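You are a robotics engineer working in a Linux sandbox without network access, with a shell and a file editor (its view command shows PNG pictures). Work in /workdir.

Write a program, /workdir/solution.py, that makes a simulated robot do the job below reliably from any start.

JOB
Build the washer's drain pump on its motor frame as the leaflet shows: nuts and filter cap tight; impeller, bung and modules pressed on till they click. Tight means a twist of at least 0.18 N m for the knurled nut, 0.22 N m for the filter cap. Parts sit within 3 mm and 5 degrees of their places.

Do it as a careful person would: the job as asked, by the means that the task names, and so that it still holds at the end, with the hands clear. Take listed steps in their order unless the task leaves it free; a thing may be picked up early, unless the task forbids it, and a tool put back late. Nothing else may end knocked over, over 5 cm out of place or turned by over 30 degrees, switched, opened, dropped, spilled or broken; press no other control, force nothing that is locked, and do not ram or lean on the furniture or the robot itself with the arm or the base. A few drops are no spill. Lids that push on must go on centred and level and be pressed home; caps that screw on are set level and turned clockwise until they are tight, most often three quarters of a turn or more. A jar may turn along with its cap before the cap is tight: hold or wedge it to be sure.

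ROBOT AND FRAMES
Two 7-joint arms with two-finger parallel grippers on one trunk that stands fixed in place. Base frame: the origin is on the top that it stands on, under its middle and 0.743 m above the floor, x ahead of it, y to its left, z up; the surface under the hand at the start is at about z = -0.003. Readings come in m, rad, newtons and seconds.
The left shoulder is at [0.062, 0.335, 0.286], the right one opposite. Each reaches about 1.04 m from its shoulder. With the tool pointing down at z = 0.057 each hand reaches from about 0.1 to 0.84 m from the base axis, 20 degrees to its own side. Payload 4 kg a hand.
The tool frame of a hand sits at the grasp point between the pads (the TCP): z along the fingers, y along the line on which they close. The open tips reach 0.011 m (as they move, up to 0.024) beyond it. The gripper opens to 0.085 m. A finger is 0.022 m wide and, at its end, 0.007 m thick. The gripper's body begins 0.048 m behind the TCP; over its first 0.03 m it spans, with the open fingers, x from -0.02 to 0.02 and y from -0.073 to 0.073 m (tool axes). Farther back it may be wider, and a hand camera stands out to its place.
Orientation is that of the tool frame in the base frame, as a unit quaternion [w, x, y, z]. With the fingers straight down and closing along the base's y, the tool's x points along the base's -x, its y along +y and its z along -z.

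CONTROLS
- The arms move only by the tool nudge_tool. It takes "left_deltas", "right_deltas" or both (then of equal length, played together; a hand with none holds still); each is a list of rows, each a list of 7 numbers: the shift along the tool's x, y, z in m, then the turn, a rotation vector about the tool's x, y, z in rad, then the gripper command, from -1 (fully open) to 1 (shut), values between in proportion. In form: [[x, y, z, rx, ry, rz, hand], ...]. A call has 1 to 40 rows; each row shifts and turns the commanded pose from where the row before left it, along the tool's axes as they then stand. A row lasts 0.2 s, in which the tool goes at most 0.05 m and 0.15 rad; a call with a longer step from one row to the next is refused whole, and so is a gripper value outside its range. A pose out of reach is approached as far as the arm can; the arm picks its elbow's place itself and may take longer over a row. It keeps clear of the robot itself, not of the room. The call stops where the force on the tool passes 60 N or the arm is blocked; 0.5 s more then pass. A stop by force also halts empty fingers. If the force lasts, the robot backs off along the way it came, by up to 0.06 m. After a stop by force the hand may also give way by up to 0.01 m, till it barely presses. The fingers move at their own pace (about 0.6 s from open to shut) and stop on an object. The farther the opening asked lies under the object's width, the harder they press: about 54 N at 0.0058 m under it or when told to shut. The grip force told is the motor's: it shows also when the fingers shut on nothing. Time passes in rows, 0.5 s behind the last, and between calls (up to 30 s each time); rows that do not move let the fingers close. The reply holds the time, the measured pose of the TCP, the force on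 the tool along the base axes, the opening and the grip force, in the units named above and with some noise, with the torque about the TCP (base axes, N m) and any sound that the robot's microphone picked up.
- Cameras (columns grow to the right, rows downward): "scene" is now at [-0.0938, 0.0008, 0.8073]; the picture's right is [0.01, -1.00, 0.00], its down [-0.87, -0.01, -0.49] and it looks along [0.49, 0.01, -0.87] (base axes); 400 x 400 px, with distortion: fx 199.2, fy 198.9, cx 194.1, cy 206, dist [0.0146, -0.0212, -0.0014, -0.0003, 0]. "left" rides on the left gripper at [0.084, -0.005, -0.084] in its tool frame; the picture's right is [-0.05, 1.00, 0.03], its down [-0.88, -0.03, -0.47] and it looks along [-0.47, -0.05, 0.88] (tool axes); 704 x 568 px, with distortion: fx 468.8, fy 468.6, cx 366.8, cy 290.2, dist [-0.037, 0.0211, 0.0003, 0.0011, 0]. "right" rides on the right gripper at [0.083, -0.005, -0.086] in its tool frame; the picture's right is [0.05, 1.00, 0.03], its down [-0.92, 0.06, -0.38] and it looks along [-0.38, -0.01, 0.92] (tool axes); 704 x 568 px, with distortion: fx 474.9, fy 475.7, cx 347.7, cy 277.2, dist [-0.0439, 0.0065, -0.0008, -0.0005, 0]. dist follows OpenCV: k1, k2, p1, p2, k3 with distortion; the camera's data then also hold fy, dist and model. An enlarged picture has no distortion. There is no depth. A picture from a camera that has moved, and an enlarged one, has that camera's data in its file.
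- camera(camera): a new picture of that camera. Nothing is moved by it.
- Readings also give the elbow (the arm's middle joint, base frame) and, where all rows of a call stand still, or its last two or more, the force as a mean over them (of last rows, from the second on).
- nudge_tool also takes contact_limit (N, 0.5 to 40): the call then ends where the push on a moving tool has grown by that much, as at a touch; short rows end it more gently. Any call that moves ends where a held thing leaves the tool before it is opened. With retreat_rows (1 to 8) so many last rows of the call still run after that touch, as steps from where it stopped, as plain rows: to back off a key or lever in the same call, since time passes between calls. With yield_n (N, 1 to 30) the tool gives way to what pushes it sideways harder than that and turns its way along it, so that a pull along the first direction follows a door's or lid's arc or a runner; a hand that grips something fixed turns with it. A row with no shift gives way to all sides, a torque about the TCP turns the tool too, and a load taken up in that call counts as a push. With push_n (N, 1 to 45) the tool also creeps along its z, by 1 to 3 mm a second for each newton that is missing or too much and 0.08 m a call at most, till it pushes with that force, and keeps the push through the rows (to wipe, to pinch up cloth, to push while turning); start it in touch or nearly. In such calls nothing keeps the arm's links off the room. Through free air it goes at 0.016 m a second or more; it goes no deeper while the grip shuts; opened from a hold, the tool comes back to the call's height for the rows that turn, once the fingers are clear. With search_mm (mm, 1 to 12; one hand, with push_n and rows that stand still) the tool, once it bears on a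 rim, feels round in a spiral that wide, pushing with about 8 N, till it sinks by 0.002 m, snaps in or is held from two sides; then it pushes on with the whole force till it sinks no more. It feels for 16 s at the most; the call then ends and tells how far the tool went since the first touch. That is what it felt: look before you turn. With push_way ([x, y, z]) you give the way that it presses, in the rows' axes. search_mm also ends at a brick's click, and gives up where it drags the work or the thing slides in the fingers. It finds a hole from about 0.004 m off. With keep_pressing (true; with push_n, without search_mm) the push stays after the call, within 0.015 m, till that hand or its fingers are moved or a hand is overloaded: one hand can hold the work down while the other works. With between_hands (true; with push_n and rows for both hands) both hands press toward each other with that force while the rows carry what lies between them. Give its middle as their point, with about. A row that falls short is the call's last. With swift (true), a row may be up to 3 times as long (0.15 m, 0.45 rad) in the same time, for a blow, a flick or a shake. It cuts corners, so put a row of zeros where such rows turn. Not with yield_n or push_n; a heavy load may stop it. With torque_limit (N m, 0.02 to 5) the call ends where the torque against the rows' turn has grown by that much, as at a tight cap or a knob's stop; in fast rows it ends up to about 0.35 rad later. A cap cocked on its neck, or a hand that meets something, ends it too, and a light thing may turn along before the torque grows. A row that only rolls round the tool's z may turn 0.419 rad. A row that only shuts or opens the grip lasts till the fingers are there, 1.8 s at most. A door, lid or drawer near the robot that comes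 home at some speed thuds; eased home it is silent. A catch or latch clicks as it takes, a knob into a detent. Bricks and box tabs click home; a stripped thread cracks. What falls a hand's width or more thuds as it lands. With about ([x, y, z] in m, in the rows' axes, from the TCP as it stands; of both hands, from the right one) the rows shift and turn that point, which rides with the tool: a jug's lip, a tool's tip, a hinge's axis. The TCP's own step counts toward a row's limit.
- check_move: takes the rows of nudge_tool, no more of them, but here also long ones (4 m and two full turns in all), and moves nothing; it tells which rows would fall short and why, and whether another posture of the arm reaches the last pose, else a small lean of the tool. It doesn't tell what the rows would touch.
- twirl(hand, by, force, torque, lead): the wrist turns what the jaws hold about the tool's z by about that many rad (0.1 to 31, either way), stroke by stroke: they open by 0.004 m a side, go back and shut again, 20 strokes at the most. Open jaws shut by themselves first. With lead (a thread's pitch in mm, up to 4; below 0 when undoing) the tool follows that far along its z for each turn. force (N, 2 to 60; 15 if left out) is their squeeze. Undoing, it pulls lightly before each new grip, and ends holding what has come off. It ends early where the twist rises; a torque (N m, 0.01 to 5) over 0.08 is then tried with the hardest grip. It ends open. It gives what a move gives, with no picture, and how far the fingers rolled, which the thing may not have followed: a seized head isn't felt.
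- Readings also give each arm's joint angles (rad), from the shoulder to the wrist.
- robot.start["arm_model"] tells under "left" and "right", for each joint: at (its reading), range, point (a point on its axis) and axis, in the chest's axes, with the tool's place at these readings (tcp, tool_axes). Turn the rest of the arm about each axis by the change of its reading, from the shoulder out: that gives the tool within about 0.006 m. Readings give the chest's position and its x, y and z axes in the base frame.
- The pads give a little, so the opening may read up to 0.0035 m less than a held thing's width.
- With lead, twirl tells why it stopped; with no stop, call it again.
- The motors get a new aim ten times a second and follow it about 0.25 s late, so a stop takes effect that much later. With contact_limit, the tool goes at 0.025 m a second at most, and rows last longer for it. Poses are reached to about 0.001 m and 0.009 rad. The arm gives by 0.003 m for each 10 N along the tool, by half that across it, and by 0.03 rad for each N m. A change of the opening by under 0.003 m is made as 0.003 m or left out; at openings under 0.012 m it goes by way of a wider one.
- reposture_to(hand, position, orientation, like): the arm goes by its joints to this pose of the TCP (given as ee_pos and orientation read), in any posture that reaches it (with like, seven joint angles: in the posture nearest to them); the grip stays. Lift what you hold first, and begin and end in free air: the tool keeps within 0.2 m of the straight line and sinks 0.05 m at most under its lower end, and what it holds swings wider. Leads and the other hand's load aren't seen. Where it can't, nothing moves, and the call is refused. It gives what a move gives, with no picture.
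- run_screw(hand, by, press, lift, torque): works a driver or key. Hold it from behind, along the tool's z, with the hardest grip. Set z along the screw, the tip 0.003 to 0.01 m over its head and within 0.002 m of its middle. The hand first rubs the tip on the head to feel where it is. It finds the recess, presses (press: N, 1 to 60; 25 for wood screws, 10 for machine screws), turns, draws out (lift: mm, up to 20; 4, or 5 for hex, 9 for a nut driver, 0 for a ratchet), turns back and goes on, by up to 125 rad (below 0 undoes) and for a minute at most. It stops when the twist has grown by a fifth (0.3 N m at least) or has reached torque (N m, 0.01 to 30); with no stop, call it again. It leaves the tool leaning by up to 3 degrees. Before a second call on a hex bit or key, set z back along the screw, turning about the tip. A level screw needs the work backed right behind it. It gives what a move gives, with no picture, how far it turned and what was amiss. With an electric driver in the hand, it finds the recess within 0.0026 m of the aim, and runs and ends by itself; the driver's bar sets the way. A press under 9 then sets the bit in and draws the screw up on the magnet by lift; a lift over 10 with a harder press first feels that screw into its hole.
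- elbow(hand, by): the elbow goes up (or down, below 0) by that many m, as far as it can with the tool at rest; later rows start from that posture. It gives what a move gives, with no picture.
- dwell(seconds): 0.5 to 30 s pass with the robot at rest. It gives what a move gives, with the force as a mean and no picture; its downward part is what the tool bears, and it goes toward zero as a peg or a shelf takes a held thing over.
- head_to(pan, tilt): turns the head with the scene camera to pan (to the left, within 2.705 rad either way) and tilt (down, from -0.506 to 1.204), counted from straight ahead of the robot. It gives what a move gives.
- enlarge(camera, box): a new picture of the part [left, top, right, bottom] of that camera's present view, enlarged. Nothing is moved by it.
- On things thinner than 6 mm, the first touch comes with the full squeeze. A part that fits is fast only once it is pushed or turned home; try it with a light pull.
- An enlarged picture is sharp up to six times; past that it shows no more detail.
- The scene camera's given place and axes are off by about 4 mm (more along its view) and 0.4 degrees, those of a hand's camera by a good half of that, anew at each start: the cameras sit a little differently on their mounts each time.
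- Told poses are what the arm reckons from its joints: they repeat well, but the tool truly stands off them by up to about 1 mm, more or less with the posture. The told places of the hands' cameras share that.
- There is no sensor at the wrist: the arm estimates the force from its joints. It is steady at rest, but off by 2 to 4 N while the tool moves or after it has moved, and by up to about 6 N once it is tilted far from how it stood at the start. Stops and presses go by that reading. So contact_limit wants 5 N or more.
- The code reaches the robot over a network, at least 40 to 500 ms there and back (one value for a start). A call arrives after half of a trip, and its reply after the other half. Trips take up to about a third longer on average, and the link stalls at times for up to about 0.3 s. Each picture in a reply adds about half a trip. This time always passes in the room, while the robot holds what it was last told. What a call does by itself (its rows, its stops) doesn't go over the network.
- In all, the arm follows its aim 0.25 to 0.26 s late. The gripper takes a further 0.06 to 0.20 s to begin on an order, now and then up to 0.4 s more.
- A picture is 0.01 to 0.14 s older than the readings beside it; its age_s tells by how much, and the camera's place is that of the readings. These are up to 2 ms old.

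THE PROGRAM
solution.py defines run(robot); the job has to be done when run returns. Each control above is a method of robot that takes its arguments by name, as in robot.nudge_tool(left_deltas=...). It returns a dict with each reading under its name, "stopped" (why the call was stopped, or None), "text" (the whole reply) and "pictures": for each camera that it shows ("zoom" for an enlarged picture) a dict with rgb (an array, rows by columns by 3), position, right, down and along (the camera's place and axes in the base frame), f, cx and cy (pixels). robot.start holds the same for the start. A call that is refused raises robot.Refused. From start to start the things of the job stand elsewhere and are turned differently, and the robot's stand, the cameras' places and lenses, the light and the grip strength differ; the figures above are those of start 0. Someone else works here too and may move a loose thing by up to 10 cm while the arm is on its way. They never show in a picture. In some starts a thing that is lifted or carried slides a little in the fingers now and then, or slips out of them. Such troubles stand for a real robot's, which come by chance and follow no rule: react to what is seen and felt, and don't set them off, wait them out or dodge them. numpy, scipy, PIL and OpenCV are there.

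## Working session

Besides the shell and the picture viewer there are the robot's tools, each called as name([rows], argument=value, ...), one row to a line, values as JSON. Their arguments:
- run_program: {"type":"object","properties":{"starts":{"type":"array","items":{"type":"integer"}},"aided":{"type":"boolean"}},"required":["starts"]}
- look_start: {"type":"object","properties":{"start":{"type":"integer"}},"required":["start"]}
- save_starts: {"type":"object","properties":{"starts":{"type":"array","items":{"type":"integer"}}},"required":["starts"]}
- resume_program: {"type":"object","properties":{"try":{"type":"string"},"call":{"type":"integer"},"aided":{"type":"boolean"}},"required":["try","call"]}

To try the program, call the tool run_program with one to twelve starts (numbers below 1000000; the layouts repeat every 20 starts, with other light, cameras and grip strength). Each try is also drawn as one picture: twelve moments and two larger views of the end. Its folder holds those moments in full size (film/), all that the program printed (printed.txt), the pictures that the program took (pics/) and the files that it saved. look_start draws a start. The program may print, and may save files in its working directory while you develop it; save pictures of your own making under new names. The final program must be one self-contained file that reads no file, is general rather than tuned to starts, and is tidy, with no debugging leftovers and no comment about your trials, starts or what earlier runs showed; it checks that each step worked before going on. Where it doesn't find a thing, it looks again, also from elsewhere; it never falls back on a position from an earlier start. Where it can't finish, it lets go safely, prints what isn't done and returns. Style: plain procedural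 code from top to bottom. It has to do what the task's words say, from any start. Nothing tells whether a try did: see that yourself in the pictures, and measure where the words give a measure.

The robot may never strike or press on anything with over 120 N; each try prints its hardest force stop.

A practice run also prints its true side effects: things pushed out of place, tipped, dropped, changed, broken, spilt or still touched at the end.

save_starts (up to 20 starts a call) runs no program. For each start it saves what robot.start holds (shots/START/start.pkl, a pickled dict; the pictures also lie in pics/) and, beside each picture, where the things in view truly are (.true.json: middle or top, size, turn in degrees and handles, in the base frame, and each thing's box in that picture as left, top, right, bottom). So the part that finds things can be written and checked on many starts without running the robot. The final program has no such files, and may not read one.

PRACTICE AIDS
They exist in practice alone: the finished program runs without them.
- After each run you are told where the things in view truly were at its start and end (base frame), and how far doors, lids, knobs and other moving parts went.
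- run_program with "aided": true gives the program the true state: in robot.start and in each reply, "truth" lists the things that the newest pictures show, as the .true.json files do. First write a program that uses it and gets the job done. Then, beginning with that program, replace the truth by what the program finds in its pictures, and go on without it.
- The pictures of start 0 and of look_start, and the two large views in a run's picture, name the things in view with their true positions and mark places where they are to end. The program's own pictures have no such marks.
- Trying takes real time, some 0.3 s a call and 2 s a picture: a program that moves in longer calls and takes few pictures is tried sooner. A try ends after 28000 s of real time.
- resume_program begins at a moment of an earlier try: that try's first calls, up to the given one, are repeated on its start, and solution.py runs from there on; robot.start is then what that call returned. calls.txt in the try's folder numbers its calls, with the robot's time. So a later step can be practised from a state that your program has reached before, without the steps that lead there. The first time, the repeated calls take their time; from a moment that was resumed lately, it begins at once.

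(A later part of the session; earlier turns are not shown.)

```bash
cd /workdir && ls && wc -l src/*.py && cat src/90_fit.py
```

```text
__pycache__
dev
ex
mk
pics
res
runs
shots
solution.py
src
start0
tmp
  161 src/10_geom.py
   78 src/20_parts.py
   25 src/25_hand.py
  113 src/30_fit.py
  232 src/35_find.py
  115 src/37_map.py
  232 src/40_motion.py
   58 src/50_look.py
  132 src/60_survey.py
  145 src/70_plan.py
   84 src/80_track.py
  143 src/85_hold.py
  260 src/90_fit.py
 1778 total
# ---------------------------------------------------------------- fitting a part

def frame_shift(hand):
    """How the frame stands off its mapped pose for this hand's camera in the arm's present posture."""
    covers = things()[len(SHAPES["frame"]):]
    if arms[hand]["hold"]:
        covers += shape_of(arms[hand]["hold"]["part"]["kind"], tool(hand) @ arms[hand]["hold"]["pose"])
    frame = arms[hand]["frame"]
    where, support = fit([look(hand)], shape_of("frame"), frame, [0.7 * MM, 0.7 * MM, 0.1 * MM, 0.001, 0.001, 0.003], covers)
    note("frame %.2f" % support, (where[:3, 3] - frame[:3, 3]) / MM)
    return (where if support > 0.4 else frame) @ inverse(world["frame"])


def clicked(reply):
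    return any(sound in str(reply.get("heard")) for sound in ("snap", "click"))


def push(hand, force, **options):
    """Press straight down. Returns whether a click was heard."""
    reply = follow(hand, [aim(hand)] * 8, push_n=force, push_way=(-aim(hand)[2, :3]).tolist(), **options)
    note("push", force, options, reading(hand, "wrist_force"), extra(reply))
    return clicked(reply)


def upright(hand, held, goal, period):
    """The tool's pose that brings the held part to the goal with the least turn that its symmetry allows."""
    twist = yaw_of(inverse(goal) @ tool(hand) @ held)
    return goal @ spin((twist - (wrap(twist, 2 * np.pi * period) if period else 0)) * Z) @ inverse(held)


def circles(target, radius, high, low, turns):
    """Poses that wind round the target from one height over it to another, and end in the middle."""
    offsets = np.tile(circle(radius, 0, 9), (turns, 1)) + np.linspace(high, low, 9 * turns)[:, None] * Z
    return [pose(offset) @ target for offset in offsets] + [raised(target, low)] * 2


def lower_ring(hand, target, depth):
    """Work a rubber ring down in small circles, as it catches on every edge. Returns whether it is home."""
    kind = arms[hand]["hold"]["part"]["kind"]
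    seat = target @ arms[hand]["hold"]["pose"]
    if kind == "gasket":
        # On the collar's rim the grip eases, so that the ring gets round.
        move(hand, raised(target, depth - 0.003))
        grip(hand, width_of(kind) - 2.5 * MM)
        cruise(hand, circles(target, 2.5 * MM, depth - 0.004, 0, 4))
        return True
    cruise(hand, circles(target, MM, depth, depth - 0.006, 3))
    note("tip", (tool(hand)[:3, 3] - target[:3, 3] - depth * Z) / MM, reading(hand, "wrist_force"))
    if (tool(hand) @ check_hold(hand))[2, 2] < np.cos(0.13):
        return False
    cruise(hand, circles(target, MM, depth - 0.006, -MM, 4))
    note("lowered", (tool(hand)[:3, 3] - target[:3, 3]) / MM, reading(hand, "wrist_force"))
    # The seal grips the shaft by now and would take the rotor along if it were drawn back.
    return kind == "seal" or gap(tool(hand) @ check_hold(hand), seat)[0] < 0.003


def lower(hand, target, depth):
    """Lower the held part by that depth onto its pins, feeling for them if need be. Returns whether it is home."""
    kind = arms[hand]["hold"]["part"]["kind"]
    seat = target @ arms[hand]["hold"]["pose"]
    slack = depth - 2 * MM if kind in CLICKS else 2.5 * MM if kind in THREADS else 1.8 * MM
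    move(hand, raised(target, depth + 0.008))
    move(hand, raised(target, depth + 0.003))
    if kind in SQUEEZES:
        return lower_ring(hand, target, depth)
    home = clicked(move(hand, raised(target, -0.003), stride=0.003, contact_limit=8))
    note("lowered", (tool(hand)[:3, 3] - target[:3, 3]) / MM, reading(hand, "wrist_force"), state["reply"]["stopped"] is not None, state["reply"].get("heard"))
    if tool(hand)[2, 3] - target[2, 3] > min(slack, 0.007):
        home = push(hand, 12, search_mm=3)
        note("searched", (tool(hand)[:3, 3] - target[:3, 3]) / MM)
    miss = inverse(seat) @ tool(hand) @ check_hold(hand)
    if miss[2, 3] > slack or length(miss[:2, 3]) > 0.005:
        return False
    return home or kind not in CLICKS or any(push(hand, force) for force in (18, 32, 45))


def insert(hand, goal, depth):
    """Take the held part over its pins and leave it at the goal, that depth under their tips."""
    kind = arms[hand]["hold"]["part"]["kind"]
    travel(hand, raised(goal @ inverse(arms[hand]["hold"]["pose"]), depth + 0.016))
    for _ in range(3):
        held = check_hold(hand)
        target = upright(hand, held, frame_shift(hand) @ goal, KINDS[kind]["period"])
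        if gap(tool(hand), target)[1] > 0.3:
            raise Trouble(f"the {kind} has turned in the fingers")
        if lower(hand, target, depth):
            note("end", (tool(hand)[:3, 3] - target[:3, 3]) / MM)
            return release(hand, target @ held)
        move(hand, raised(tool(hand), target[2, 3] + depth + 0.014 - tool(hand)[2, 3]), stride=0.008)
    arms[hand]["hold"]["part"]["slot_known"] = False
    raise Trouble(f"the {kind} does not go on")


def stand_over(part, height, opening, leans=(0,), yaws=np.arange(24) * np.pi / 12):
    """Bring a hand over a part on its pins. Returns it and its pose with the tips' low edge at that height."""
    maps, options = obstacles(part), []
    targets = [downward(apply(part["seat"], height * Z), yaw, lean) @ pose((0.011 * np.sign(lean), 0, -tip_reach(opening)))
               for yaw in yaws for lean in leans]
    for hand in HANDS:
        points = hand_points(hand, opening + 0.008)
        options += [(effort(hand, raised(target, 0.005), maps, points) + np.dot(gap(tool(hand), target), (0.3, 0.005)),
                     hand, target) for target in targets]
    _, hand, target = min(options, key=lambda option: option[0])
    park(other(hand))
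    travel(hand, raised(target, 0.04), min(opening + 0.03, OPEN))
    return hand, frame_shift(hand) @ target


def press_seal(part):
    """Work the seal down the shaft, leaning so that an edge of each tip reaches into the collar.
    Returns the hand and whether it got down."""
    opening, yaws = 13.5 * MM * world["scale"], np.arange(24) * np.pi / 12
    for force in (18, 25, 35):
        hand, target = stand_over(part, 11 * MM * world["scale"], opening, (0.45, -0.45), yaws)
        follow(hand, [raised(target, 0.03)] * 4, opening)
        move(hand, raised(target, -0.003), stride=0.003, contact_limit=8)
        note("touched", (tool(hand)[:3, 3] - target[:3, 3]) / MM, reading(hand, "wrist_force"), np.degrees(yaw_of(target)))
        follow(hand, circles(aim(hand), 1.8 * MM, 0, 0, 4), push_n=force, push_way=(-target[2, :3]).tolist())
        miss = (tool(hand) - target)[:3, 3]
        note("pressed", miss / MM, reading(hand, "wrist_force"), state["reply"]["stopped"])
        move(hand, raised(tool(hand), 0.025 - miss[2]), stride=0.005)
        move(hand, raised(target, HOVER), 0.06)
        if miss[2] < 1.5 * MM:
            return hand, length(miss) < 0.005
        yaws = yaw_of(target) + np.array([-2.0, -1.1, 1.1, 2.0])
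    return hand, False


def screw_tight(part):
    """Turn down a nut or the cap that rests on its thread. Returns the hand and whether it came tight."""
    kind = part["kind"]
    pitch, torque = THREADS[kind]
    hand, target = stand_over(part, (GRIPS[kind][1] - GRIPS[kind][2]) * MM * world["scale"], width_of(kind))
    follow(hand, [raised(target, 0.03)] * 3, width_of(kind) + 0.008)
    for _ in range(8):
        move(hand, target, stride=0.004, contact_limit=8)
        stopped = call("twirl", hand=hand, by=13, force=30, torque=torque, lead=pitch)["stopped"]
        note("twirl", (tool(hand)[:3, 3] - target[:3, 3]) / MM, extra(state["reply"]))
        reckon_aim(hand, True)
        target = target @ spin(yaw_of(inverse(target) @ tool(hand)) * Z)
        if stopped:
            break
    grip(hand, width_of(kind) + 0.012)
    move(hand, raised(aim(hand), HOVER), stride=0.015)
    return hand, "rose to the torque" in str(stopped)


def height_seen(hand, part):
    """How high over its seat the hand's camera shows the part on its pins; infinite if it does not."""
    kind, seat = part["kind"], frame_shift(hand) @ part["seat"]
    poses = [raised(seat, height) @ spin(yaw * Z) for height in np.arange(0, part["depth"] + 0.004, 0.004)
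             for yaw in (np.arange(0, np.pi, 0.2) if kind == "cap" else [0])]
    view = look(hand, corners(shape_of(kind, poses[0]) + shape_of(kind, poses[-1])), 0.008)
    where, score = locate(view, kind, poses, 0.003, things(part))
    ray = where[:3, 3] - view["eye"][:3, 3]
    miss = where[:3, 3] - seat[:3, 3]
    miss -= ray * (miss[:2] @ ray[:2]) / (ray[:2] @ ray[:2] + 0.01 * ray @ ray)
    note("pic seat", kind, "%.2f" % score, miss / MM, "%.2f" % length(unit(ray)[:2]))
    return miss[2] if score > 0.45 and length(miss[:2]) < 0.003 and length(unit(ray)[:2]) > 0.3 else np.inf


def check_seat(hand, part):
    """See, from more sides if in doubt, how high over its seat the part is, and note its pose."""
    height = height_seen(hand, part) if hand else np.inf
    for side in (0.5, -0.5, 1):
        if height > SEATED:
            hand = visit(apply(part["seat"], corners(shape_of(part["kind"]))[:, 2].max() * Z),
                         side * np.pi + np.array([0, 0.5, -0.5]), (-0.15, 0), (0.17, 0.22))
            height = min(height, height_seen(hand, part) if hand else np.inf)
    part["pose"] = part["seat"] if height <= SEATED else raised(part["seat"], height) if height < 1 else None
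    return height


def bring(part):
    """Take a part from wherever it lies and put it on its pins. Returns the hand that did."""
    kind = part["kind"]
    for _ in range(5):
        if kind in MODULES and not part["slot_known"] and abs(part["pose"][2, 2]) < 0.5:
            find_slot(part)
        step = plan(part, raised(part["seat"], part["short"]))
        if "shove" in step:
            note("== plan shove", kind, step["hand"], "%.2f" % step["cost"], (step["goal"] - part["pose"])[:2, 3], step["shove"][0][:3, 2])
            shove(part, step["hand"], *step["shove"])
            continue
        note("== plan", kind, step["hand"], "%.2f" % step["cost"], "lean %.0f" % np.degrees(np.arcsin((part["pose"] @ step["grasp"])[2, 0])), "halfway" * ("halfway" in step))
        take(part, step["hand"], step["grasp"])
        part["barred"] = []
        if "halfway" not in step:
            insert(step["hand"], step["goal"], part["depth"] - part["short"])
            return step["hand"]
        set_down(step["hand"], step["goal"])
    raise Trouble(f"no grasp takes the {kind} to its seat")


def fit_part(part):
    """Fit a part, going on from wherever it is now, and check that it sits."""
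    kind, seat, hand = part["kind"], part["seat"], None
    if part["pose"] is None:
        find_again(part)
    middle = corners(shape_of(kind))[:, 2].max() / 2 * Z
    miss = apply(part["pose"], middle) - apply(seat, middle)
    if length(miss[:2]) > 0.003 or kind not in ("seal", *THREADS) and (miss[2] > SEATED or abs(part["pose"][2, 2]) < 0.995):
        hand = bring(part)
    hand, firm = screw_tight(part) if kind in THREADS else press_seal(part) if kind == "seal" else (hand, True)
    if check_seat(hand, part) > SEATED or not firm:
        part["last"] = seat[:3, 3]
        raise Trouble(f"the {kind} is not firmly in its seat")
    part["fitted"] = True


def persist(tries, step, *arguments):
    """Do a step, and after a trouble do it anew with empty hands."""
    for tries_left in range(tries)[::-1]:
        try:
            for hand in HANDS:
                let_go(hand)
            return step(*arguments)
        except Trouble as trouble:
            note("!!!! TROUBLE", trouble)
            if not tries_left:
                raise


# The leaflet's steps. Per part, in mm on the frame: its seat, the height at which it meets its
# pins, and the height at which the fingers leave it.
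STEPS = [
    ("rotor", (0, 0, 24), 42, 24),
    ("coil", (29.7, 0, 24), 54, 24), ("coil", (-29.7, 0, 24), 54, 24),
    ("plate", (0, 0, 56), 101.5, 56),
    ("gasket", (0, 0, 64), 80, 64), ("seal", (0, 0, 64), 88, 74),
    ("impeller", (0, 0, 78), 88, 78),
    ("housing", (0, 0, 72), 101.5, 72),
    ("buffer", (66, 0, 78), 101.5, 78), ("buffer", (-66, 0, 78), 101.5, 78),
    ("nut", (66, 0, 87), 101.5, 92), ("nut", (-66, 0, 87), 101.5, 92),
    ("filter", (0, 0, 100.3), 134, 100.3),
    ("cap", (0, 0, 121), 146, 128),
    ("capacitor", (40, -55, 20), 30, 20), ("cut-out", (-40, -55, 20), 30, 20), ("bung", (0, -45, 91.4), 101.5, 91.4),
]


def run(robot):
    wake(robot)
    try:
        if not resumed():
            parts[:] = [dict(kind=step[0], pose=None, last=0.4 * X, barred=[], slot_known=False, fitted=False) for step in STEPS]
            persist(3, survey)
        size = world["scale"] * MM
        for part, (kind, place, entry, left_at) in zip(parts, STEPS):
            if part["fitted"]: continue
            checkpoint()
            part.update(seat=world["frame"] @ pose(size * np.multiply(place, (world["blue side"], 1, 1))),
                        depth=size * (entry - place[2]), short=size * (left_at - place[2]))
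            persist(7, fit_part, part)
    except Trouble as trouble:
        print(f"Gave up, as {trouble}. Not fitted:", ", ".join(part["kind"] for part in parts if not part["fitted"]))
    for hand in HANDS:
        try:
            persist(3, park, hand)
        except Trouble as trouble:
            print(f"The {hand} hand is not parked, as {trouble}.")
            grip(hand, OPEN)
```

```bash
cd /workdir && cat src/85_hold.py src/80_track.py
```

```text
# ---------------------------------------------------------------- holding a part
# An arm's hold has the part, its pose in the tool's frame, and how it looked when it was gripped.

SQUEEZES = {"gasket": 6 * MM, "seal": 3.5 * MM, "buffer": 3 * MM}


def closed_on(kind):
    return width_of(kind) - SQUEEZES.get(kind, 0.01)


def pinched(kind, grasp, width):
    """A part's shape between the jaws, which squeeze rubber rings oval."""
    strain = np.clip(0.75 * (1 - width / width_of(kind)), 0, 0.05) * (kind in SQUEEZES)
    across, along = grasp[:3, 1], np.cross(grasp[:3, 1], Z)
    return placed(shape_of(kind), pose(axes=np.eye(3) + strain * (0.4 * np.outer(along, along) - np.outer(across, across))))


def take(part, hand, grasp):
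    """Grip a part and lift it."""
    kind, opening = part["kind"], width_of(part["kind"]) + 0.008
    park(other(hand))
    travel(hand, raised(part["pose"] @ grasp, HOVER), opening)
    if not sight(hand, part):
        lose(part, part["pose"][:3, 3], "is not where it was")
    target = part["pose"] @ grasp
    move(hand, raised(target, HOVER - 0.005))
    if move(hand, target, stride=0.005, contact_limit=8)["stopped"] and tool(hand)[2, 3] - target[2, 3] > 0.002:
        note("blocked at", (tool(hand)[:3, 3] - target[:3, 3]) / MM)
        move(hand, raised(target, HOVER))
        part["barred"].append((hand, target))
        raise Trouble(f"the fingers met something on the way to the {kind}")
    if kind == "gasket":
        # This soft ring holds only if the tips reach right down, so they feel for what it lies on.
        move(hand, raised(target, -0.01), stride=0.002, contact_limit=6)
        move(hand, raised(target, tool(hand)[2, 3] - target[2, 3] + tip_reach(closed_on(kind)) - tip_reach(opening) + 0.5 * MM))
    width = grip(hand, closed_on(kind))
    view = look(hand, corners(shape_of(kind, part["pose"])), 0.012)
    shape, ray = pinched(kind, grasp, width), part["pose"][:3, 3] - view["eye"][:3, 3]
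    # The flatter the view, the less the bench's height tells about the part's distance.
    lift = 0.15 * MM * (ray[:2] @ ray[:2]) / ray[2] ** 2
    where, support = fit([view], shape, part["pose"], [2 * MM, 2 * MM, lift, 0.002, 0.002, 0.05], things(part))
    note("gripped %.1f of %.1f, %.0f N, %.2f" % (width / MM, width_of(kind) / MM, reading(hand, "grip_force"), support), (inverse(target) @ tool(hand))[:3, 3] / MM, (inverse(target) @ (where - part["pose"]))[:3, 3] / MM)
    if support < 0.3 and kind != "gasket" or not -0.008 < width - width_of(kind) < 0.002:
        grip(hand, opening)
        move(hand, raised(target, HOVER), stride=0.02)
        raise Trouble(f"the {kind} is not between the fingers")
    looks, support = fit([view], shape, where, [MM] * 3 + [0.02] * 3, things(part), 0.6 * MM)
    arms[hand]["hold"] = dict(part=part, shape=shape, width=width, support=support, looks=inverse(view["tool"]) @ looks,
                              pose=inverse(view["tool"]) @ (part["pose"] if kind == "gasket" else where))
    part["pose"] = None
    move(hand, raised(aim(hand), 0.04), stride=0.008)
    check_hold(hand)


def shove(part, hand, start, end):
    """Slide a part along the bench with the shut fingers and see where it comes to lie."""
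    park(other(hand))
    travel(hand, raised(start, HOVER), OPEN)
    expected = part["pose"]
    if not sight(hand, part):
        lose(part, expected[:3, 3], "is not where it was")
    shift = pose((part["pose"] - expected)[:3, 3])
    follow(hand, [raised(shift @ start, HOVER - 0.005)] * 4, 0)
    stopped = (move(hand, shift @ start, stride=0.005, contact_limit=8)["stopped"]
               or move(hand, shift @ end, stride=0.005, contact_limit=10)["stopped"])
    note("shoved", stopped, (tool(hand) - end)[:3, 3] / MM)
    part.update(pose=None, last=(expected + tool(hand) - start)[:3, 3], slot_known=False)
    move(hand, pose(0.005 * unit((start - end)[:3, 3])) @ aim(hand))
    move(hand, raised(aim(hand), HOVER), stride=0.01)
    find_again(part)


def slip_seen(view, hold):
    """How a held part has moved in the tool's frame since it was gripped; None if it is gone."""
    shape, covers = hold["shape"], things()
    before = view["tool"] @ hold["looks"]
    share, seen = paint_share(view, placed(shape, view["tool"] @ hold["pose"]), "red", covers)
    if seen < 0.5:
        note("hidden %.2f" % seen)
        return np.eye(4)
    if hold["part"]["kind"] == "gasket":
        note("gasket share %.2f" % share)
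        return np.eye(4) if share > 0.25 else None
    _, kept = fit([view], shape, before, [0.05 * MM] * 3 + [0.002] * 3, covers, 0.4 * MM)
    note("kept %.2f/%.2f" % (kept, hold["support"]))
    if kept > 0.85 * hold["support"]:
        return np.eye(4)
    pinch = view["tool"] @ pose((tip_reach(hold["width"]) - 0.004) * Z)
    across = unit(pinch[:3, 1] * [1, 1, 0])
    fits = [fit([view], shape, raised(pinch @ spin(tilt * Y) @ inverse(pinch) @ before, shift),
                [0.1 * MM, 0.3 * MM, 3 * MM, 0.01, 0.15, 0.01], covers, axes=np.c_[np.cross(across, Z), across, Z],
                pivot=(inverse(before) @ pinch)[:3, 3])
            for tilt in (0, -0.2, 0.2, -0.45, 0.45, -0.8, 0.8) for shift in (0, -0.004, -0.009, 0.004, 0.009)]
    where, support = max(fits, key=lambda entry: entry[1] - np.dot(gap(entry[0], before), (8, 0.2)))
    note("slip %.2f" % support, (inverse(view["tool"]) @ where - hold["looks"])[:3, 3] / MM, np.degrees(turn_vector(inverse(view["tool"]) @ where @ inverse(hold["looks"]))))
    if max(support, kept) < 0.5 * hold["support"]:
        return None
    return inverse(view["tool"]) @ where @ inverse(hold["looks"]) if support > kept + 0.1 else np.eye(4)


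def check_hold(hand):
    """See how the part now sits in the fingers. Returns its pose in the tool's frame."""
    hold = arms[hand]["hold"]
    slip = slip_seen(look(hand, corners(shape_of(hold["part"]["kind"], tool(hand) @ hold["pose"])), 0.012), hold)
    if slip is None or reading(hand, "grip_width") < hold["width"] - 0.005:
        release(hand, None)
        lose(hold["part"], np.r_[tool(hand)[:2, 3], world["level"]], "slipped out of the fingers")
    hold.update(pose=slip @ hold["pose"], looks=slip @ hold["looks"])
    return hold["pose"]


def release(hand, where):
    """Take the push off, open the fingers and draw them up from the part, which stays at that pose."""
    part = arms[hand]["hold"]["part"]
    if tool(hand)[2, 3] - aim(hand)[2, 3] > MM:
        move(hand, tool(hand))
    # The gasket clings to the pads; stretched round the collar, it stays behind as they rise.
    grip(hand, width_of(part["kind"]) + (0.026 if part["kind"] == "gasket" else 0.008))
    arms[hand]["hold"], part["pose"] = None, where
    clear = raised(aim(hand), 0.02)
    cruise(hand, line(aim(hand), clear, 0.004) + line(clear, within_reach(hand, raised(aim(hand), HOVER)), 0.02))


def set_down(hand, goal):
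    """Put the held part on the bench."""
    travel(hand, raised(goal @ inverse(arms[hand]["hold"]["pose"]), 0.025))
    move(hand, raised(goal @ inverse(check_hold(hand)), 0.015))
    move(hand, raised(aim(hand), -0.019), stride=0.003, contact_limit=6)
    release(hand, goal)


def let_go(hand):
    """Put down on a free spot whatever the hand still holds."""
    if not arms[hand]["hold"]:
        return
    held, maps, kind = check_hold(hand), obstacles(), arms[hand]["hold"]["part"]["kind"]
    points = hand_points(hand, width_of(kind) + 0.008)
    downs = [-Z, Y, -Y] if Y.tolist() in np.array(KINDS[kind]["downs"]).tolist() else [-Z]
    rests = [resting(kind, spot, down, yaw) for spot in free_spots(maps) for down in downs for yaw in np.arange(12) * np.pi / 6]
    set_down(hand, min(rests, key=lambda rest: effort(hand, rest @ inverse(held), maps, points)
                       - 0.4 * rest[2, 2] + 9 * (not is_free(kind, rest, maps[3]))))


# ---------------------------------------------------------------- keeping track of a part

def sight(hand, part, spread=0.008):
    """Look at a part from where the hand is and refine its pose. Returns whether it is there."""
    kind, expected = part["kind"], part["pose"]
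    view = look(hand, corners(shape_of(kind, expected)), spread + 0.006)
    where, score = locate(view, kind, [expected], spread, things(part))
    note("sight", kind, hand, "%.2f" % score, (where[:3, 3] - expected[:3, 3]) / MM, np.degrees(turn_vector(where @ inverse(expected))))
    if score > 0.42:
        part["pose"] = where
    return score > 0.42


def lose(part, place, what):
    part.update(pose=None, last=place, slot_known=False)
    raise Trouble(f"the {part['kind']} {what}")


def visit(point, yaws, leans, distances):
    """Bring a camera to where it has the point in clear view. Returns its hand, or None if neither gets there."""
    maps = obstacles()
    for hand in sorted(HANDS, key=lambda hand: length(point - shoulder(hand))):
        points = hand_points(hand, OPEN)
        for option in [eye_on(hand, point, distance, yaw, lean) for yaw in yaws for distance in distances for lean in leans]:
            if (in_sight(hand, option, point, maps) and crowding(maps, option, points) < 0.05
                    and posture(hand, option) is not None):
                park(other(hand))
                travel(hand, option, OPEN)
                return hand
    return None


def find_again(part):
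    """Look for a part round where it was last, then all over the bench, then on the frame."""
    views = []
    for place, distances in ((part["last"], (0.34, 0.28, 0.22)), (None, None), (world["frame"][:3, 3], (0.22, 0.26))):
        if place is None:
            for hand in HANDS:
                park(other(hand))
                views += sweep(hand)
            find_parts(views, [part["kind"]])
        else:
            views, place = [], place + depths_in(obstacles()[3], place[None])[0] * Z
            for yaw in (0.5 * np.pi, -0.5 * np.pi, np.pi):
                hand = part["pose"] is None and visit(place + 0.01 * Z, yaw + np.array([0, 0.5, -0.5]), (0.1, 0.3, -0.2), distances)
                views += [look(hand)] if hand else []
                if len(views) > 1 and hand:
                    find_parts(views, [part["kind"]])
            if part["pose"] is None and len(views) > 1:
                where, score = search_askew(views, part["kind"], things())
                note("askew", score, where is None or (inverse(world["frame"]) @ where)[:3, 2:].T * [[1], [1000]])
                part["pose"] = where if score > 0.5 else None
        if part["pose"] is not None:
            return
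    raise Trouble(f"the {part['kind']} was not found")


def slot_contrast(part, way):
    """How much darker the middle of a module's end is than its sides; None if no camera gets to see that end."""
    end = part["pose"] @ way
    facing = np.arctan2(end[1, 2], end[0, 2])
    hand = visit(end[:3, 3], facing + np.array([0, 0.4, -0.4, 0.7, -0.7]), (-0.3, 0), (0.2, 0.3))
    if hand is None:
        return None
    if not sight(hand, part):
        lose(part, end[:3, 3], "is not where it was")
    end = part["pose"] @ way
    view = look(hand, corners(shape_of(part["kind"], end)), 0.006)
    spots = np.arange(-8, 9)[:, None] * X + np.arange(-1, 2)[:, None, None] * Y
    light = sample(view["tones"][..., 0], project(view, apply(end, world["scale"] * MM * spots))).mean(0)
    note("pic slot", light[[0, 1, -2, -1]].mean() - light[5:-5].mean())
    return light[[0, 1, -2, -1]].mean() - light[5:-5].mean()


def find_slot(part):
    """See at which end of a lying module its slot is, and turn its pose to match."""
    flip = pose(26 * MM * world["scale"] * Z, turn(np.pi * np.round(part["pose"][2, :3])))
    contrasts = [slot_contrast(part, way) for way in (np.eye(4), flip)]
    part["slot_known"] = contrasts != [None, None]
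    here, there = (0.1 if contrast is None else contrast for contrast in contrasts)
    if there > here:
        part["pose"] = part["pose"] @ flip
```

```bash
cd /workdir && cat src/40_motion.py src/70_plan.py
```

```text
# ---------------------------------------------------------------- moving the arms

OPEN = 0.085
STRETCH = 0.716
STIFFNESS = 2700
WRIST = -0.31 * Z
DOWN = pose(axes=np.diag([-1.0, 1.0, -1.0]))
state = {}
arms = {}


class Trouble(Exception):
    """A step did not go as intended."""


def call(control, **arguments):
    try:
        reply = getattr(state["robot"], control)(**arguments)
    except state["robot"].Refused as refusal:
        raise Trouble(f"{control} was refused: {refusal}") from None
    state["last"] = reply
    if "time_s" in reply:
        state["reply"] = reply
    return reply


def reading(hand, name):
    return np.array(state["reply"][f"{hand}_{name}"], float)


def tool(hand):
    return pose(reading(hand, "ee_pos"), Rotation.from_quat(np.roll(reading(hand, "orientation"), -1)).as_matrix())


def downward(place, yaw=0.0, lean=0.0):
    """A tool pose that points down, its camera looking towards yaw; lean tips the camera's side up."""
    return pose(place, turn(yaw * Z)) @ DOWN @ spin(lean * Y)


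def other(hand):
    return HANDS[hand == "left"]


def shoulder(hand):
    return apply(state["chest"], arms[hand]["model"]["point"][1])


def heading_of(hand, place):
    return np.arctan2(*(place - shoulder(hand))[1::-1])


def forward(hand, joints):
    """The tool's pose at these joint angles, and a point on and the direction of each joint's axis."""
    model = arms[hand]["model"]
    chain, points, axes = state["chest"], [], []
    for point, axis, angle in zip(model["point"], model["axis"], joints - model["at"]):
        points.append(apply(chain, point))
        axes.append(chain[:3, :3] @ axis)
        rotation = turn(axis * angle)
        chain = chain @ pose(point - rotation @ point, rotation)
    return chain @ pose(model["tcp"], model["tool_axes"].T), np.array(points), np.array(axes)


def off_mast(points):
    """Distances from the head's mast, which leans back between the arms."""
    return length(np.cross(points - 0.11 * Z, unit(Z - 0.25 * X)))


def posture(hand, target, margin=0.1):
    """Joint angles, elbow up, that reach the target clear of the mast and the joints' ends; None if there are none."""
    model = arms[hand]["model"]
    wrist = apply(inverse(state["chest"]) @ target, WRIST) - model["point"][1]
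    if not 0.24 < length(wrist) < STRETCH - 0.1 * margin:
        return None
    heading = np.arctan2(wrist[1], wrist[0]) * model["axis"][0, 2]
    joints = np.array([heading, 0.5, 0, 1.6, 0, 1.04, 0])
    joints[6] = yaw_of(inverse(forward(hand, joints)[0]) @ target) * np.sign(model["axis"][6] @ model["tool_axes"][2])
    for _ in range(25):
        now, points, axes = forward(hand, joints)
        miss = np.r_[target[:3, 3] - now[:3, 3], 0.3 * cv2.Rodrigues(target[:3, :3] @ now[:3, :3].T)[0][:, 0]]
        if length(miss) < 0.2 * MM:
            joints = wrap(joints)
            slack = np.minimum(joints - model["range"][:, 0], model["range"][:, 1] - joints)
            clear = off_mast(np.linspace(points[3], points[5], 8)).min() > 0.15 + 0.2 * margin
            return joints if clear and (slack > margin * np.array([1, 1, 1, 0.3, 1, 1, 3])).all() else None
        slopes = np.vstack([np.cross(axes, now[:3, 3] - points).T, 0.3 * axes.T]) * [1, 1, 0, 1, 1, 1, 1]
        step = slopes.T @ np.linalg.solve(slopes @ slopes.T + 1e-5 * np.eye(6), miss)
        joints = joints + step * min(1, 0.5 / np.abs(step).max())
    return None


def between(start, end, share):
    return pose(start[:3, 3] + share * (end[:3, 3] - start[:3, 3]),
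                start[:3, :3] @ turn(share * turn_vector(inverse(start) @ end)))


def line(start, end, stride=0.045, swing=0.14):
    """Poses from just after start to end, in even steps."""
    count = int(max(np.divide(gap(start, end), (stride, swing)))) + 1
    return [between(start, end, share) for share in np.arange(1, count + 1) / count]


def aim(hand):
    """The pose that the arm is commanded to. The readings scatter round it, and rows start from it."""
    return arms[hand]["aim"]


def reckon_aim(hand, anew, push=0.0):
    """Refine the aim with the latest reading, or take it anew from the reading and the downward push."""
    arm, now = arms[hand], raised(tool(hand), -push / STIFFNESS)
    anew = anew or np.greater(gap(now, arm["aim"]), (0.003, 0.03)).any()
    arm["readings"] = 1 if anew else min(arm["readings"] + 1, 6)
    arm["aim"] = now if anew else between(arm["aim"], now, 1 / arm["readings"])


def rows_for(hand, poses):
    steps = [inverse(before) @ after for before, after in zip([aim(hand)] + poses, poses)]
    return [np.r_[step[:3, 3], turn_vector(step), 1 - 2 * arms[hand]["opening"] / OPEN].tolist() for step in steps]


def follow(hand, poses, opening=None, **options):
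    """Send the tool through these poses, one row each. Returns the reply."""
    if opening is not None:
        arms[hand]["opening"] = float(np.clip(opening, 0, OPEN))
    rows = rows_for(hand, poses)
    for first in range(0, len(rows), 40):
        reply = call("nudge_tool", **{f"{hand}_deltas": rows[first:first + 40]}, **options)
        if reply["stopped"]:
            break
    moved, arms[hand]["aim"] = poses[-1] is not aim(hand), poses[-1]
    if "push_n" in options:
        reckon_aim(hand, True, reading(hand, "wrist_force")[2])
    elif reply["stopped"] or moved and not options:
        reckon_aim(hand, bool(reply["stopped"]))
    return reply


def move(hand, target, opening=None, stride=0.045, **options):
    return follow(hand, line(aim(hand), target, stride) + [target], opening, **options)


def cruise(hand, poses, opening=None):
    """Follow poses on which nothing should stop the hand."""
    stopped = follow(hand, poses + poses[-1:], opening)["stopped"]
    if stopped:
        raise Trouble(stopped)


def grip(hand, opening):
    follow(hand, [aim(hand)], opening)
    return float(reading(hand, "grip_width"))


def swing_path(hand, target, goal):
    """Poses from the tool to the target round the shoulder, turning the wrist the way its joint allows."""
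    start, now = aim(hand), reading(hand, "joint angles")
    ends = np.array([start[:3, 3], target[:3, 3]]) - shoulder(hand)
    radii, headings = length(ends[:, :2]), np.arctan2(ends[:, 1], ends[:, 0])
    sweep = length([radii.max() * (headings[1] - headings[0]), radii[1] - radii[0], ends[1, 2] - ends[0, 2]])
    between = [forward(hand, now + share * (goal - now))[0] for share in np.linspace(0, 1, 13)]
    count = int(max(sweep / 0.04, sum(gap(a, b)[1] for a, b in zip(between, between[1:])) / 0.13)) + 1
    path = []
    for share in np.arange(1, count) / count:
        radius, heading, height = (np.interp(share, [0, 1], v) for v in (radii, headings, ends[:, 2]))
        path.append(pose(shoulder(hand) + [radius * np.cos(heading), radius * np.sin(heading), height],
                         forward(hand, now + share * (goal - now))[0][:3, :3]))
    return [start] + path + [target]


def within_reach(hand, target):
    """The target, drawn in towards the shoulder if the arm is too short for it."""
    wrist = apply(target, WRIST) - shoulder(hand)
    excess = length(wrist[:2]) - np.sqrt(max((STRETCH - 0.006) ** 2 - wrist[2] ** 2, 0.04))
    return pose(-max(excess, 0) * unit(wrist * [1, 1, 0])) @ target


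def draped(hand, path, points):
    """The path lifted into one arc on which these points of the tool clear all that is on the bench."""
    roof = np.maximum(obstacles()[-1], 0.06) + 0.018
    lifts = [max(0, depths_in(roof, apply(step, points)).max()) for step in path]
    heights = np.array([step[2, 3] for step in path]) + lifts
    heights = np.maximum(heights, ndimage.maximum_filter1d(heights * (np.array(lifts) > 0), 3))
    heights = np.minimum(np.maximum.accumulate(heights), np.maximum.accumulate(heights[::-1])[::-1])
    return [within_reach(hand, raised(step, height - step[2, 3])) for step, height in zip(path, heights)]


def reposture(hand, target, joints):
    """Let the arm go by its joints to the target, in the posture nearest to these joint angles."""
    call("reposture_to", hand=hand, position=target[:3, 3].tolist(), like=joints.tolist(),
         orientation=np.roll(Rotation.from_matrix(target[:3, :3]).as_quat(), 1).tolist())
    reckon_aim(hand, True)


def travel(hand, target, opening=None):
    """Take the hand and its load up, across and down to the target."""
    goal = posture(hand, target, 0)
    if goal is None:
        raise Trouble(f"the {hand} arm does not reach")
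    widths = [float(reading(hand, "grip_width"))] + ([] if opening is None else [opening])
    points, hold = [hand_points(hand, width) for width in widths], arms[hand]["hold"]
    if hold:
        points.append(apply(hold["pose"], skin(shape_of(hold["part"]["kind"]), 0.008)) + 0.005 * Z)
    arc = draped(hand, swing_path(hand, target, goal), np.vstack(points))
    if gap(aim(hand), arc[0])[0] > 0.008:
        cruise(hand, line(aim(hand), arc[0]))
    path = [step for before, after in zip([aim(hand)] + arc[1:], arc[1:]) for step in line(before, after, 0.049, 0.148)]
    samples = path[::-1][::1 + len(path) // 40][::-1]
    if "every row is in reach" in call("check_move", **{f"{hand}_deltas": rows_for(hand, samples)})["text"]:
        cruise(hand, path, opening)
    else:
        note("check_move", state["last"]["text"][:300])
    if np.greater(gap(tool(hand), arc[-1]), (0.012, 0.06)).any():
        top = max(max(step[2, 3] for step in arc), world["level"] + 0.3)
        high = [within_reach(hand, raised(step, top - step[2, 3])) for step in swing_path(hand, target, goal)]
        move(hand, high[0], opening)
        try:
            reposture(hand, high[-1], goal)
        except Trouble:
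            for step in high[4::4] + high[-1:]:
                cruise(hand, line(aim(hand), step))
    # Left to itself, the elbow may sag sideways until it is close to the mast.
    if abs(reading(hand, "joint angles")[2]) > 0.2 and off_mast(reading(hand, "elbow")) < 0.2:
        before = reading(hand, "elbow")
        call("elbow", hand=hand, by=0.2)
        note("elbow", before, reading(hand, "elbow"), forward(hand, goal)[1][3], (tool(hand) - aim(hand))[:3, 3] / MM)
        reckon_aim(hand, True)
    if gap(aim(hand), target)[0] > 0.002:
        cruise(hand, line(aim(hand), target, 0.03))
    if np.greater(gap(tool(hand), target), (0.006, 0.05)).any():
        raise Trouble(f"the {hand} hand did not get to its place")


# ---------------------------------------------------------------- choosing a grasp
# A grasp is the tool's pose in the part's frame. The jaws always close across the part's axis.

# Per kind, in mm: the width between the jaws, the height of the grip's middle, how far the tips
# pass it, and the height under which they must not go.
GRIPS = {
    "rotor": (23, 19, 8, 3), "coil": (28, 15, 8, 2), "plate": (38.8, 15, 5, 10), "gasket": (56, 4, 2.5, 1.5),
    "seal": (22, 7, 2, 5), "impeller": (31, 7, 4, 2), "housing": (52, 52, 8, 44), "buffer": (18, 4.5, 2.5, 2),
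    "nut": (26, 11, 2, 3), "filter": (37.6, 41, 3, 38), "cap": (59, 20, 6, 5), "capacitor": (22, 17, 4, 2),
    "cut-out": (22, 17, 4, 2), "bung": (16, 12, 5, 2),
}
LEANS = sorted(np.radians(range(-170, 181, 10)), key=abs)
HOVER = 0.06
SEATED = 0.0028


def width_of(kind):
    return GRIPS[kind][0] * world["scale"] * MM


def grasp_for(kind, start, azimuth, lean):
    """The grasp from this side and at this lean, drawn back so that no corner of a pad goes too low."""
    width, middle, beyond, lowest = np.array(GRIPS[kind]) * world["scale"] * MM
    tips = start @ downward(middle * Z, azimuth, lean) @ pose(beyond * Z)
    floor = max(apply(start, lowest * Z)[2] if start[2, 2] > 0.9 else -1, world["level"] + 1.5 * MM)
    slope, lack = tips[2, 0], max(0, floor - tips[2, 3] + 0.011 * abs(tips[2, 0]))
    slide = min(0.005, lack / (abs(slope) + 1e-6), 0.015 * abs(slope))
    back = (lack - slide * abs(slope)) / max(-tips[2, 2], 0.3) + tip_reach(width)
    return inverse(start) @ tips @ pose((np.sign(slope) * slide, 0, -back))


def in_sight(hand, target, point, maps):
    """Whether nothing on the bench would hide the point from the hand's camera at the target."""
    return depths_in(maps[0], np.linspace(point, apply(target, arms[hand]["mount"][:3, 3]), 100)[8:]).max() < 0


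def effort(hand, target, maps, points):
    """How awkward it is for the hand to work at the target; from 1 on it cannot."""
    cost = crowding(maps, target, points) if target[2, 2] < -0.45 else np.inf
    joints = posture(hand, target) if cost < 2 else None
    if joints is None or posture(hand, raised(target, HOVER), 0.02) is None:
        return np.inf
    stretch = length(apply(target, WRIST) - shoulder(hand))
    blind = not in_sight(hand, target, apply(target, 0.02 * Z), maps)
    return (cost + 0.1 * (1 + target[2, 2]) + 0.002 * joints[6] ** 2 + 0.1 * blind
            + np.interp(stretch, [0.24, 0.33, 0.64, 0.71], [0.15, 0, 0, 0.05]))


def best_move(kind, start, goal, maps, limit, barred=()):
    """The easiest way to take a part from one pose to another in one grasp, or None."""
    turns = {0: 1, 1 / 4: 6, 1 / 2: 12, 1: 24}[KINDS[kind]["period"]]
    sides = {"coil": range(0, 24, 6), "impeller": range(0, 24, 6), "capacitor": (6, 18), "cut-out": (6, 18)}
    points = {hand: hand_points(hand, width_of(kind) + 0.008) for hand in HANDS}
    delicate = {"gasket": 6, "seal": 1, "buffer": 1}.get(kind, 0) * (kind == "gasket" or goal[2, 3] > world["level"] + 0.03)
    best = None
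    for lean in LEANS:
        for hand in HANDS:
            takes = {side: start @ downward(0, side * np.pi / 12, lean) for side in sides.get(kind, range(24))}
            takes = [side for side, take in takes.items() if take[2, 2] < -0.45 and abs(take[2, 1]) < 0.22
                     and not any(hand == whose and gap(take, tried)[1] < 0.5 for whose, tried in barred)]
            penalty = (0.1 + delicate) * abs(lean) + 0.5 * lean ** 2 if start[2, 2] > 0.9 else 0.0
            if not takes or penalty >= limit:
                continue
            grasp = spin(-takes[0] * np.pi / 12 * Z) @ grasp_for(kind, start, takes[0] * np.pi / 12, lean)
            grasps = [spin(side * np.pi / 12 * Z) @ grasp for side in range(24)]
            picks = {side: effort(hand, start @ grasps[side], maps, points[hand]) for side in takes}
            for side in range(24):
                cost, take = min([(picks[take] + penalty, take) for take in takes if (side - take) % turns == 0],
                                 default=(np.inf, 0))
                cost += effort(hand, goal @ grasps[side], maps, points[hand]) if cost < limit else 0
                if cost < limit:
                    best = dict(cost=cost, hand=hand, grasp=grasps[take], goal=goal @ spin((side - take) * np.pi / 12 * Z))
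                    limit = cost
    return best


def free_spots(maps):
    """Roomy places on the bench that both arms reach."""
    room = cv2.distanceTransform(np.uint8(maps[0] <= 0), cv2.DIST_L2, 5) * CELL
    spots = CORNER + CELL * grid(range(room.shape[1]), range(room.shape[0]))
    merit = np.minimum(room, 0.1) - 0.2 * np.maximum(length(spots - [0.3, 0]), 0.06) - 9 * (np.abs(spots[..., 0] - 0.35) > 0.2)
    chosen = []
    for _ in range(3):
        chosen.append(spots.reshape(-1, 2)[merit.argmax()])
        merit[length(spots - chosen[-1]) < 0.1] = -9
    return [np.r_[spot, world["level"]] for spot in chosen]


def is_free(kind, rest, heights):
    return depths_in(heights, apply(raised(rest, MM), skin(shape_of(kind), 0.006))).max() < 0


def shove_pose(kind, start, way, yaw, lean):
    """The pose of the shut fingers, just over the bench, behind a part or within the gasket."""
    target = downward((0, 0, 0), yaw, lean)
    tips, outline = apply(target, skin(finger_shape(0), 4 * MM)), corners(shape_of(kind, start))
    tips = tips[tips[:, 2] < tips[:, 2].min() + np.ptp(outline[:, 2])]
    place = outline.mean(0) - tips.mean(0)
    if kind != "gasket":
        place += ((outline @ way).min() - ((tips + place) @ way).max() - 0.003) * way
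    return pose([*place[:2], world["level"] + 2 * MM - tips[:, 2].min()]) @ target


def best_shove(kind, start, seat, maps, limit):
    """The easiest way to slide a part along the bench to where it can be gripped, or None."""
    points, best = {hand: hand_points(hand, 0) for hand in HANDS}, None
    headings = yaw_of(start) + np.arange(16) * np.pi / 8
    for distance in (0.04, 0.07, 0.1, 0.13):
        for heading in headings:
            way = turn(heading * Z) @ X
            shift = pose(distance * way)
            if 2 * distance > limit or not all(is_free(kind, step, maps[0]) for step in line(start, shift @ start, 0.01)):
                continue
            options = [(hand, shove_pose(kind, start, way, heading + side * np.pi / 2, lean))
                       for hand in HANDS for side in range(4) for lean in (0, 0.25, -0.25, 0.5, -0.5)]
            costs = [max(effort(hand, end, maps, points[hand]) for end in (target, shift @ target)) for hand, target in options]
            cost, (hand, target) = min(costs) + 2 * distance, options[np.argmin(costs)]
            after = best_move(kind, shift @ start, seat if start[2, 2] > 0.9 else shift @ start, maps, limit - cost)
            if after:
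                limit = cost + after["cost"]
                best = dict(cost=limit, hand=hand, shove=(target, shift @ target), goal=shift @ start)
    return best


def plan(part, seat):
    """A move that takes the part to its seat, or else to a place on the bench from which it gets there."""
    kind, start, maps = part["kind"], part["pose"], obstacles(part)
    best = best_move(kind, start, seat, maps, 4.0, part["barred"])
    limit = best["cost"] - 0.35 if best else 4.0
    down = -start[2, :3] if abs(start[2, 2]) < 0.5 else Y
    downs = [-Z] if start[2, 2] > 0.5 else [-Z, unit(down * [1, 1, 0])]
    for spot in free_spots(maps) if limit > 0 and kind != "gasket" else []:
        for rest in [resting(kind, spot, down, yaw) for down in downs for yaw in np.arange(6) * np.pi / 3]:
            first = is_free(kind, rest, maps[3]) and best_move(kind, start, rest, maps, limit, part["barred"])
            second = first and best_move(kind, rest, seat, maps, limit - first["cost"])
            if second:
                best, limit = dict(first, halfway=True), first["cost"] + second["cost"] - 0.05
    if (best is None or best["cost"] > 0.75) and corners(shape_of(kind, start))[:, 2].min() < world["level"] + 0.003:
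        best = best_shove(kind, start, seat, maps, min(best["cost"] - 0.3 if best else 9, 1.2)) or best
    if best is None:
        part["barred"] = []
        raise Trouble(f"neither hand gets at the {kind}")
    return best
```

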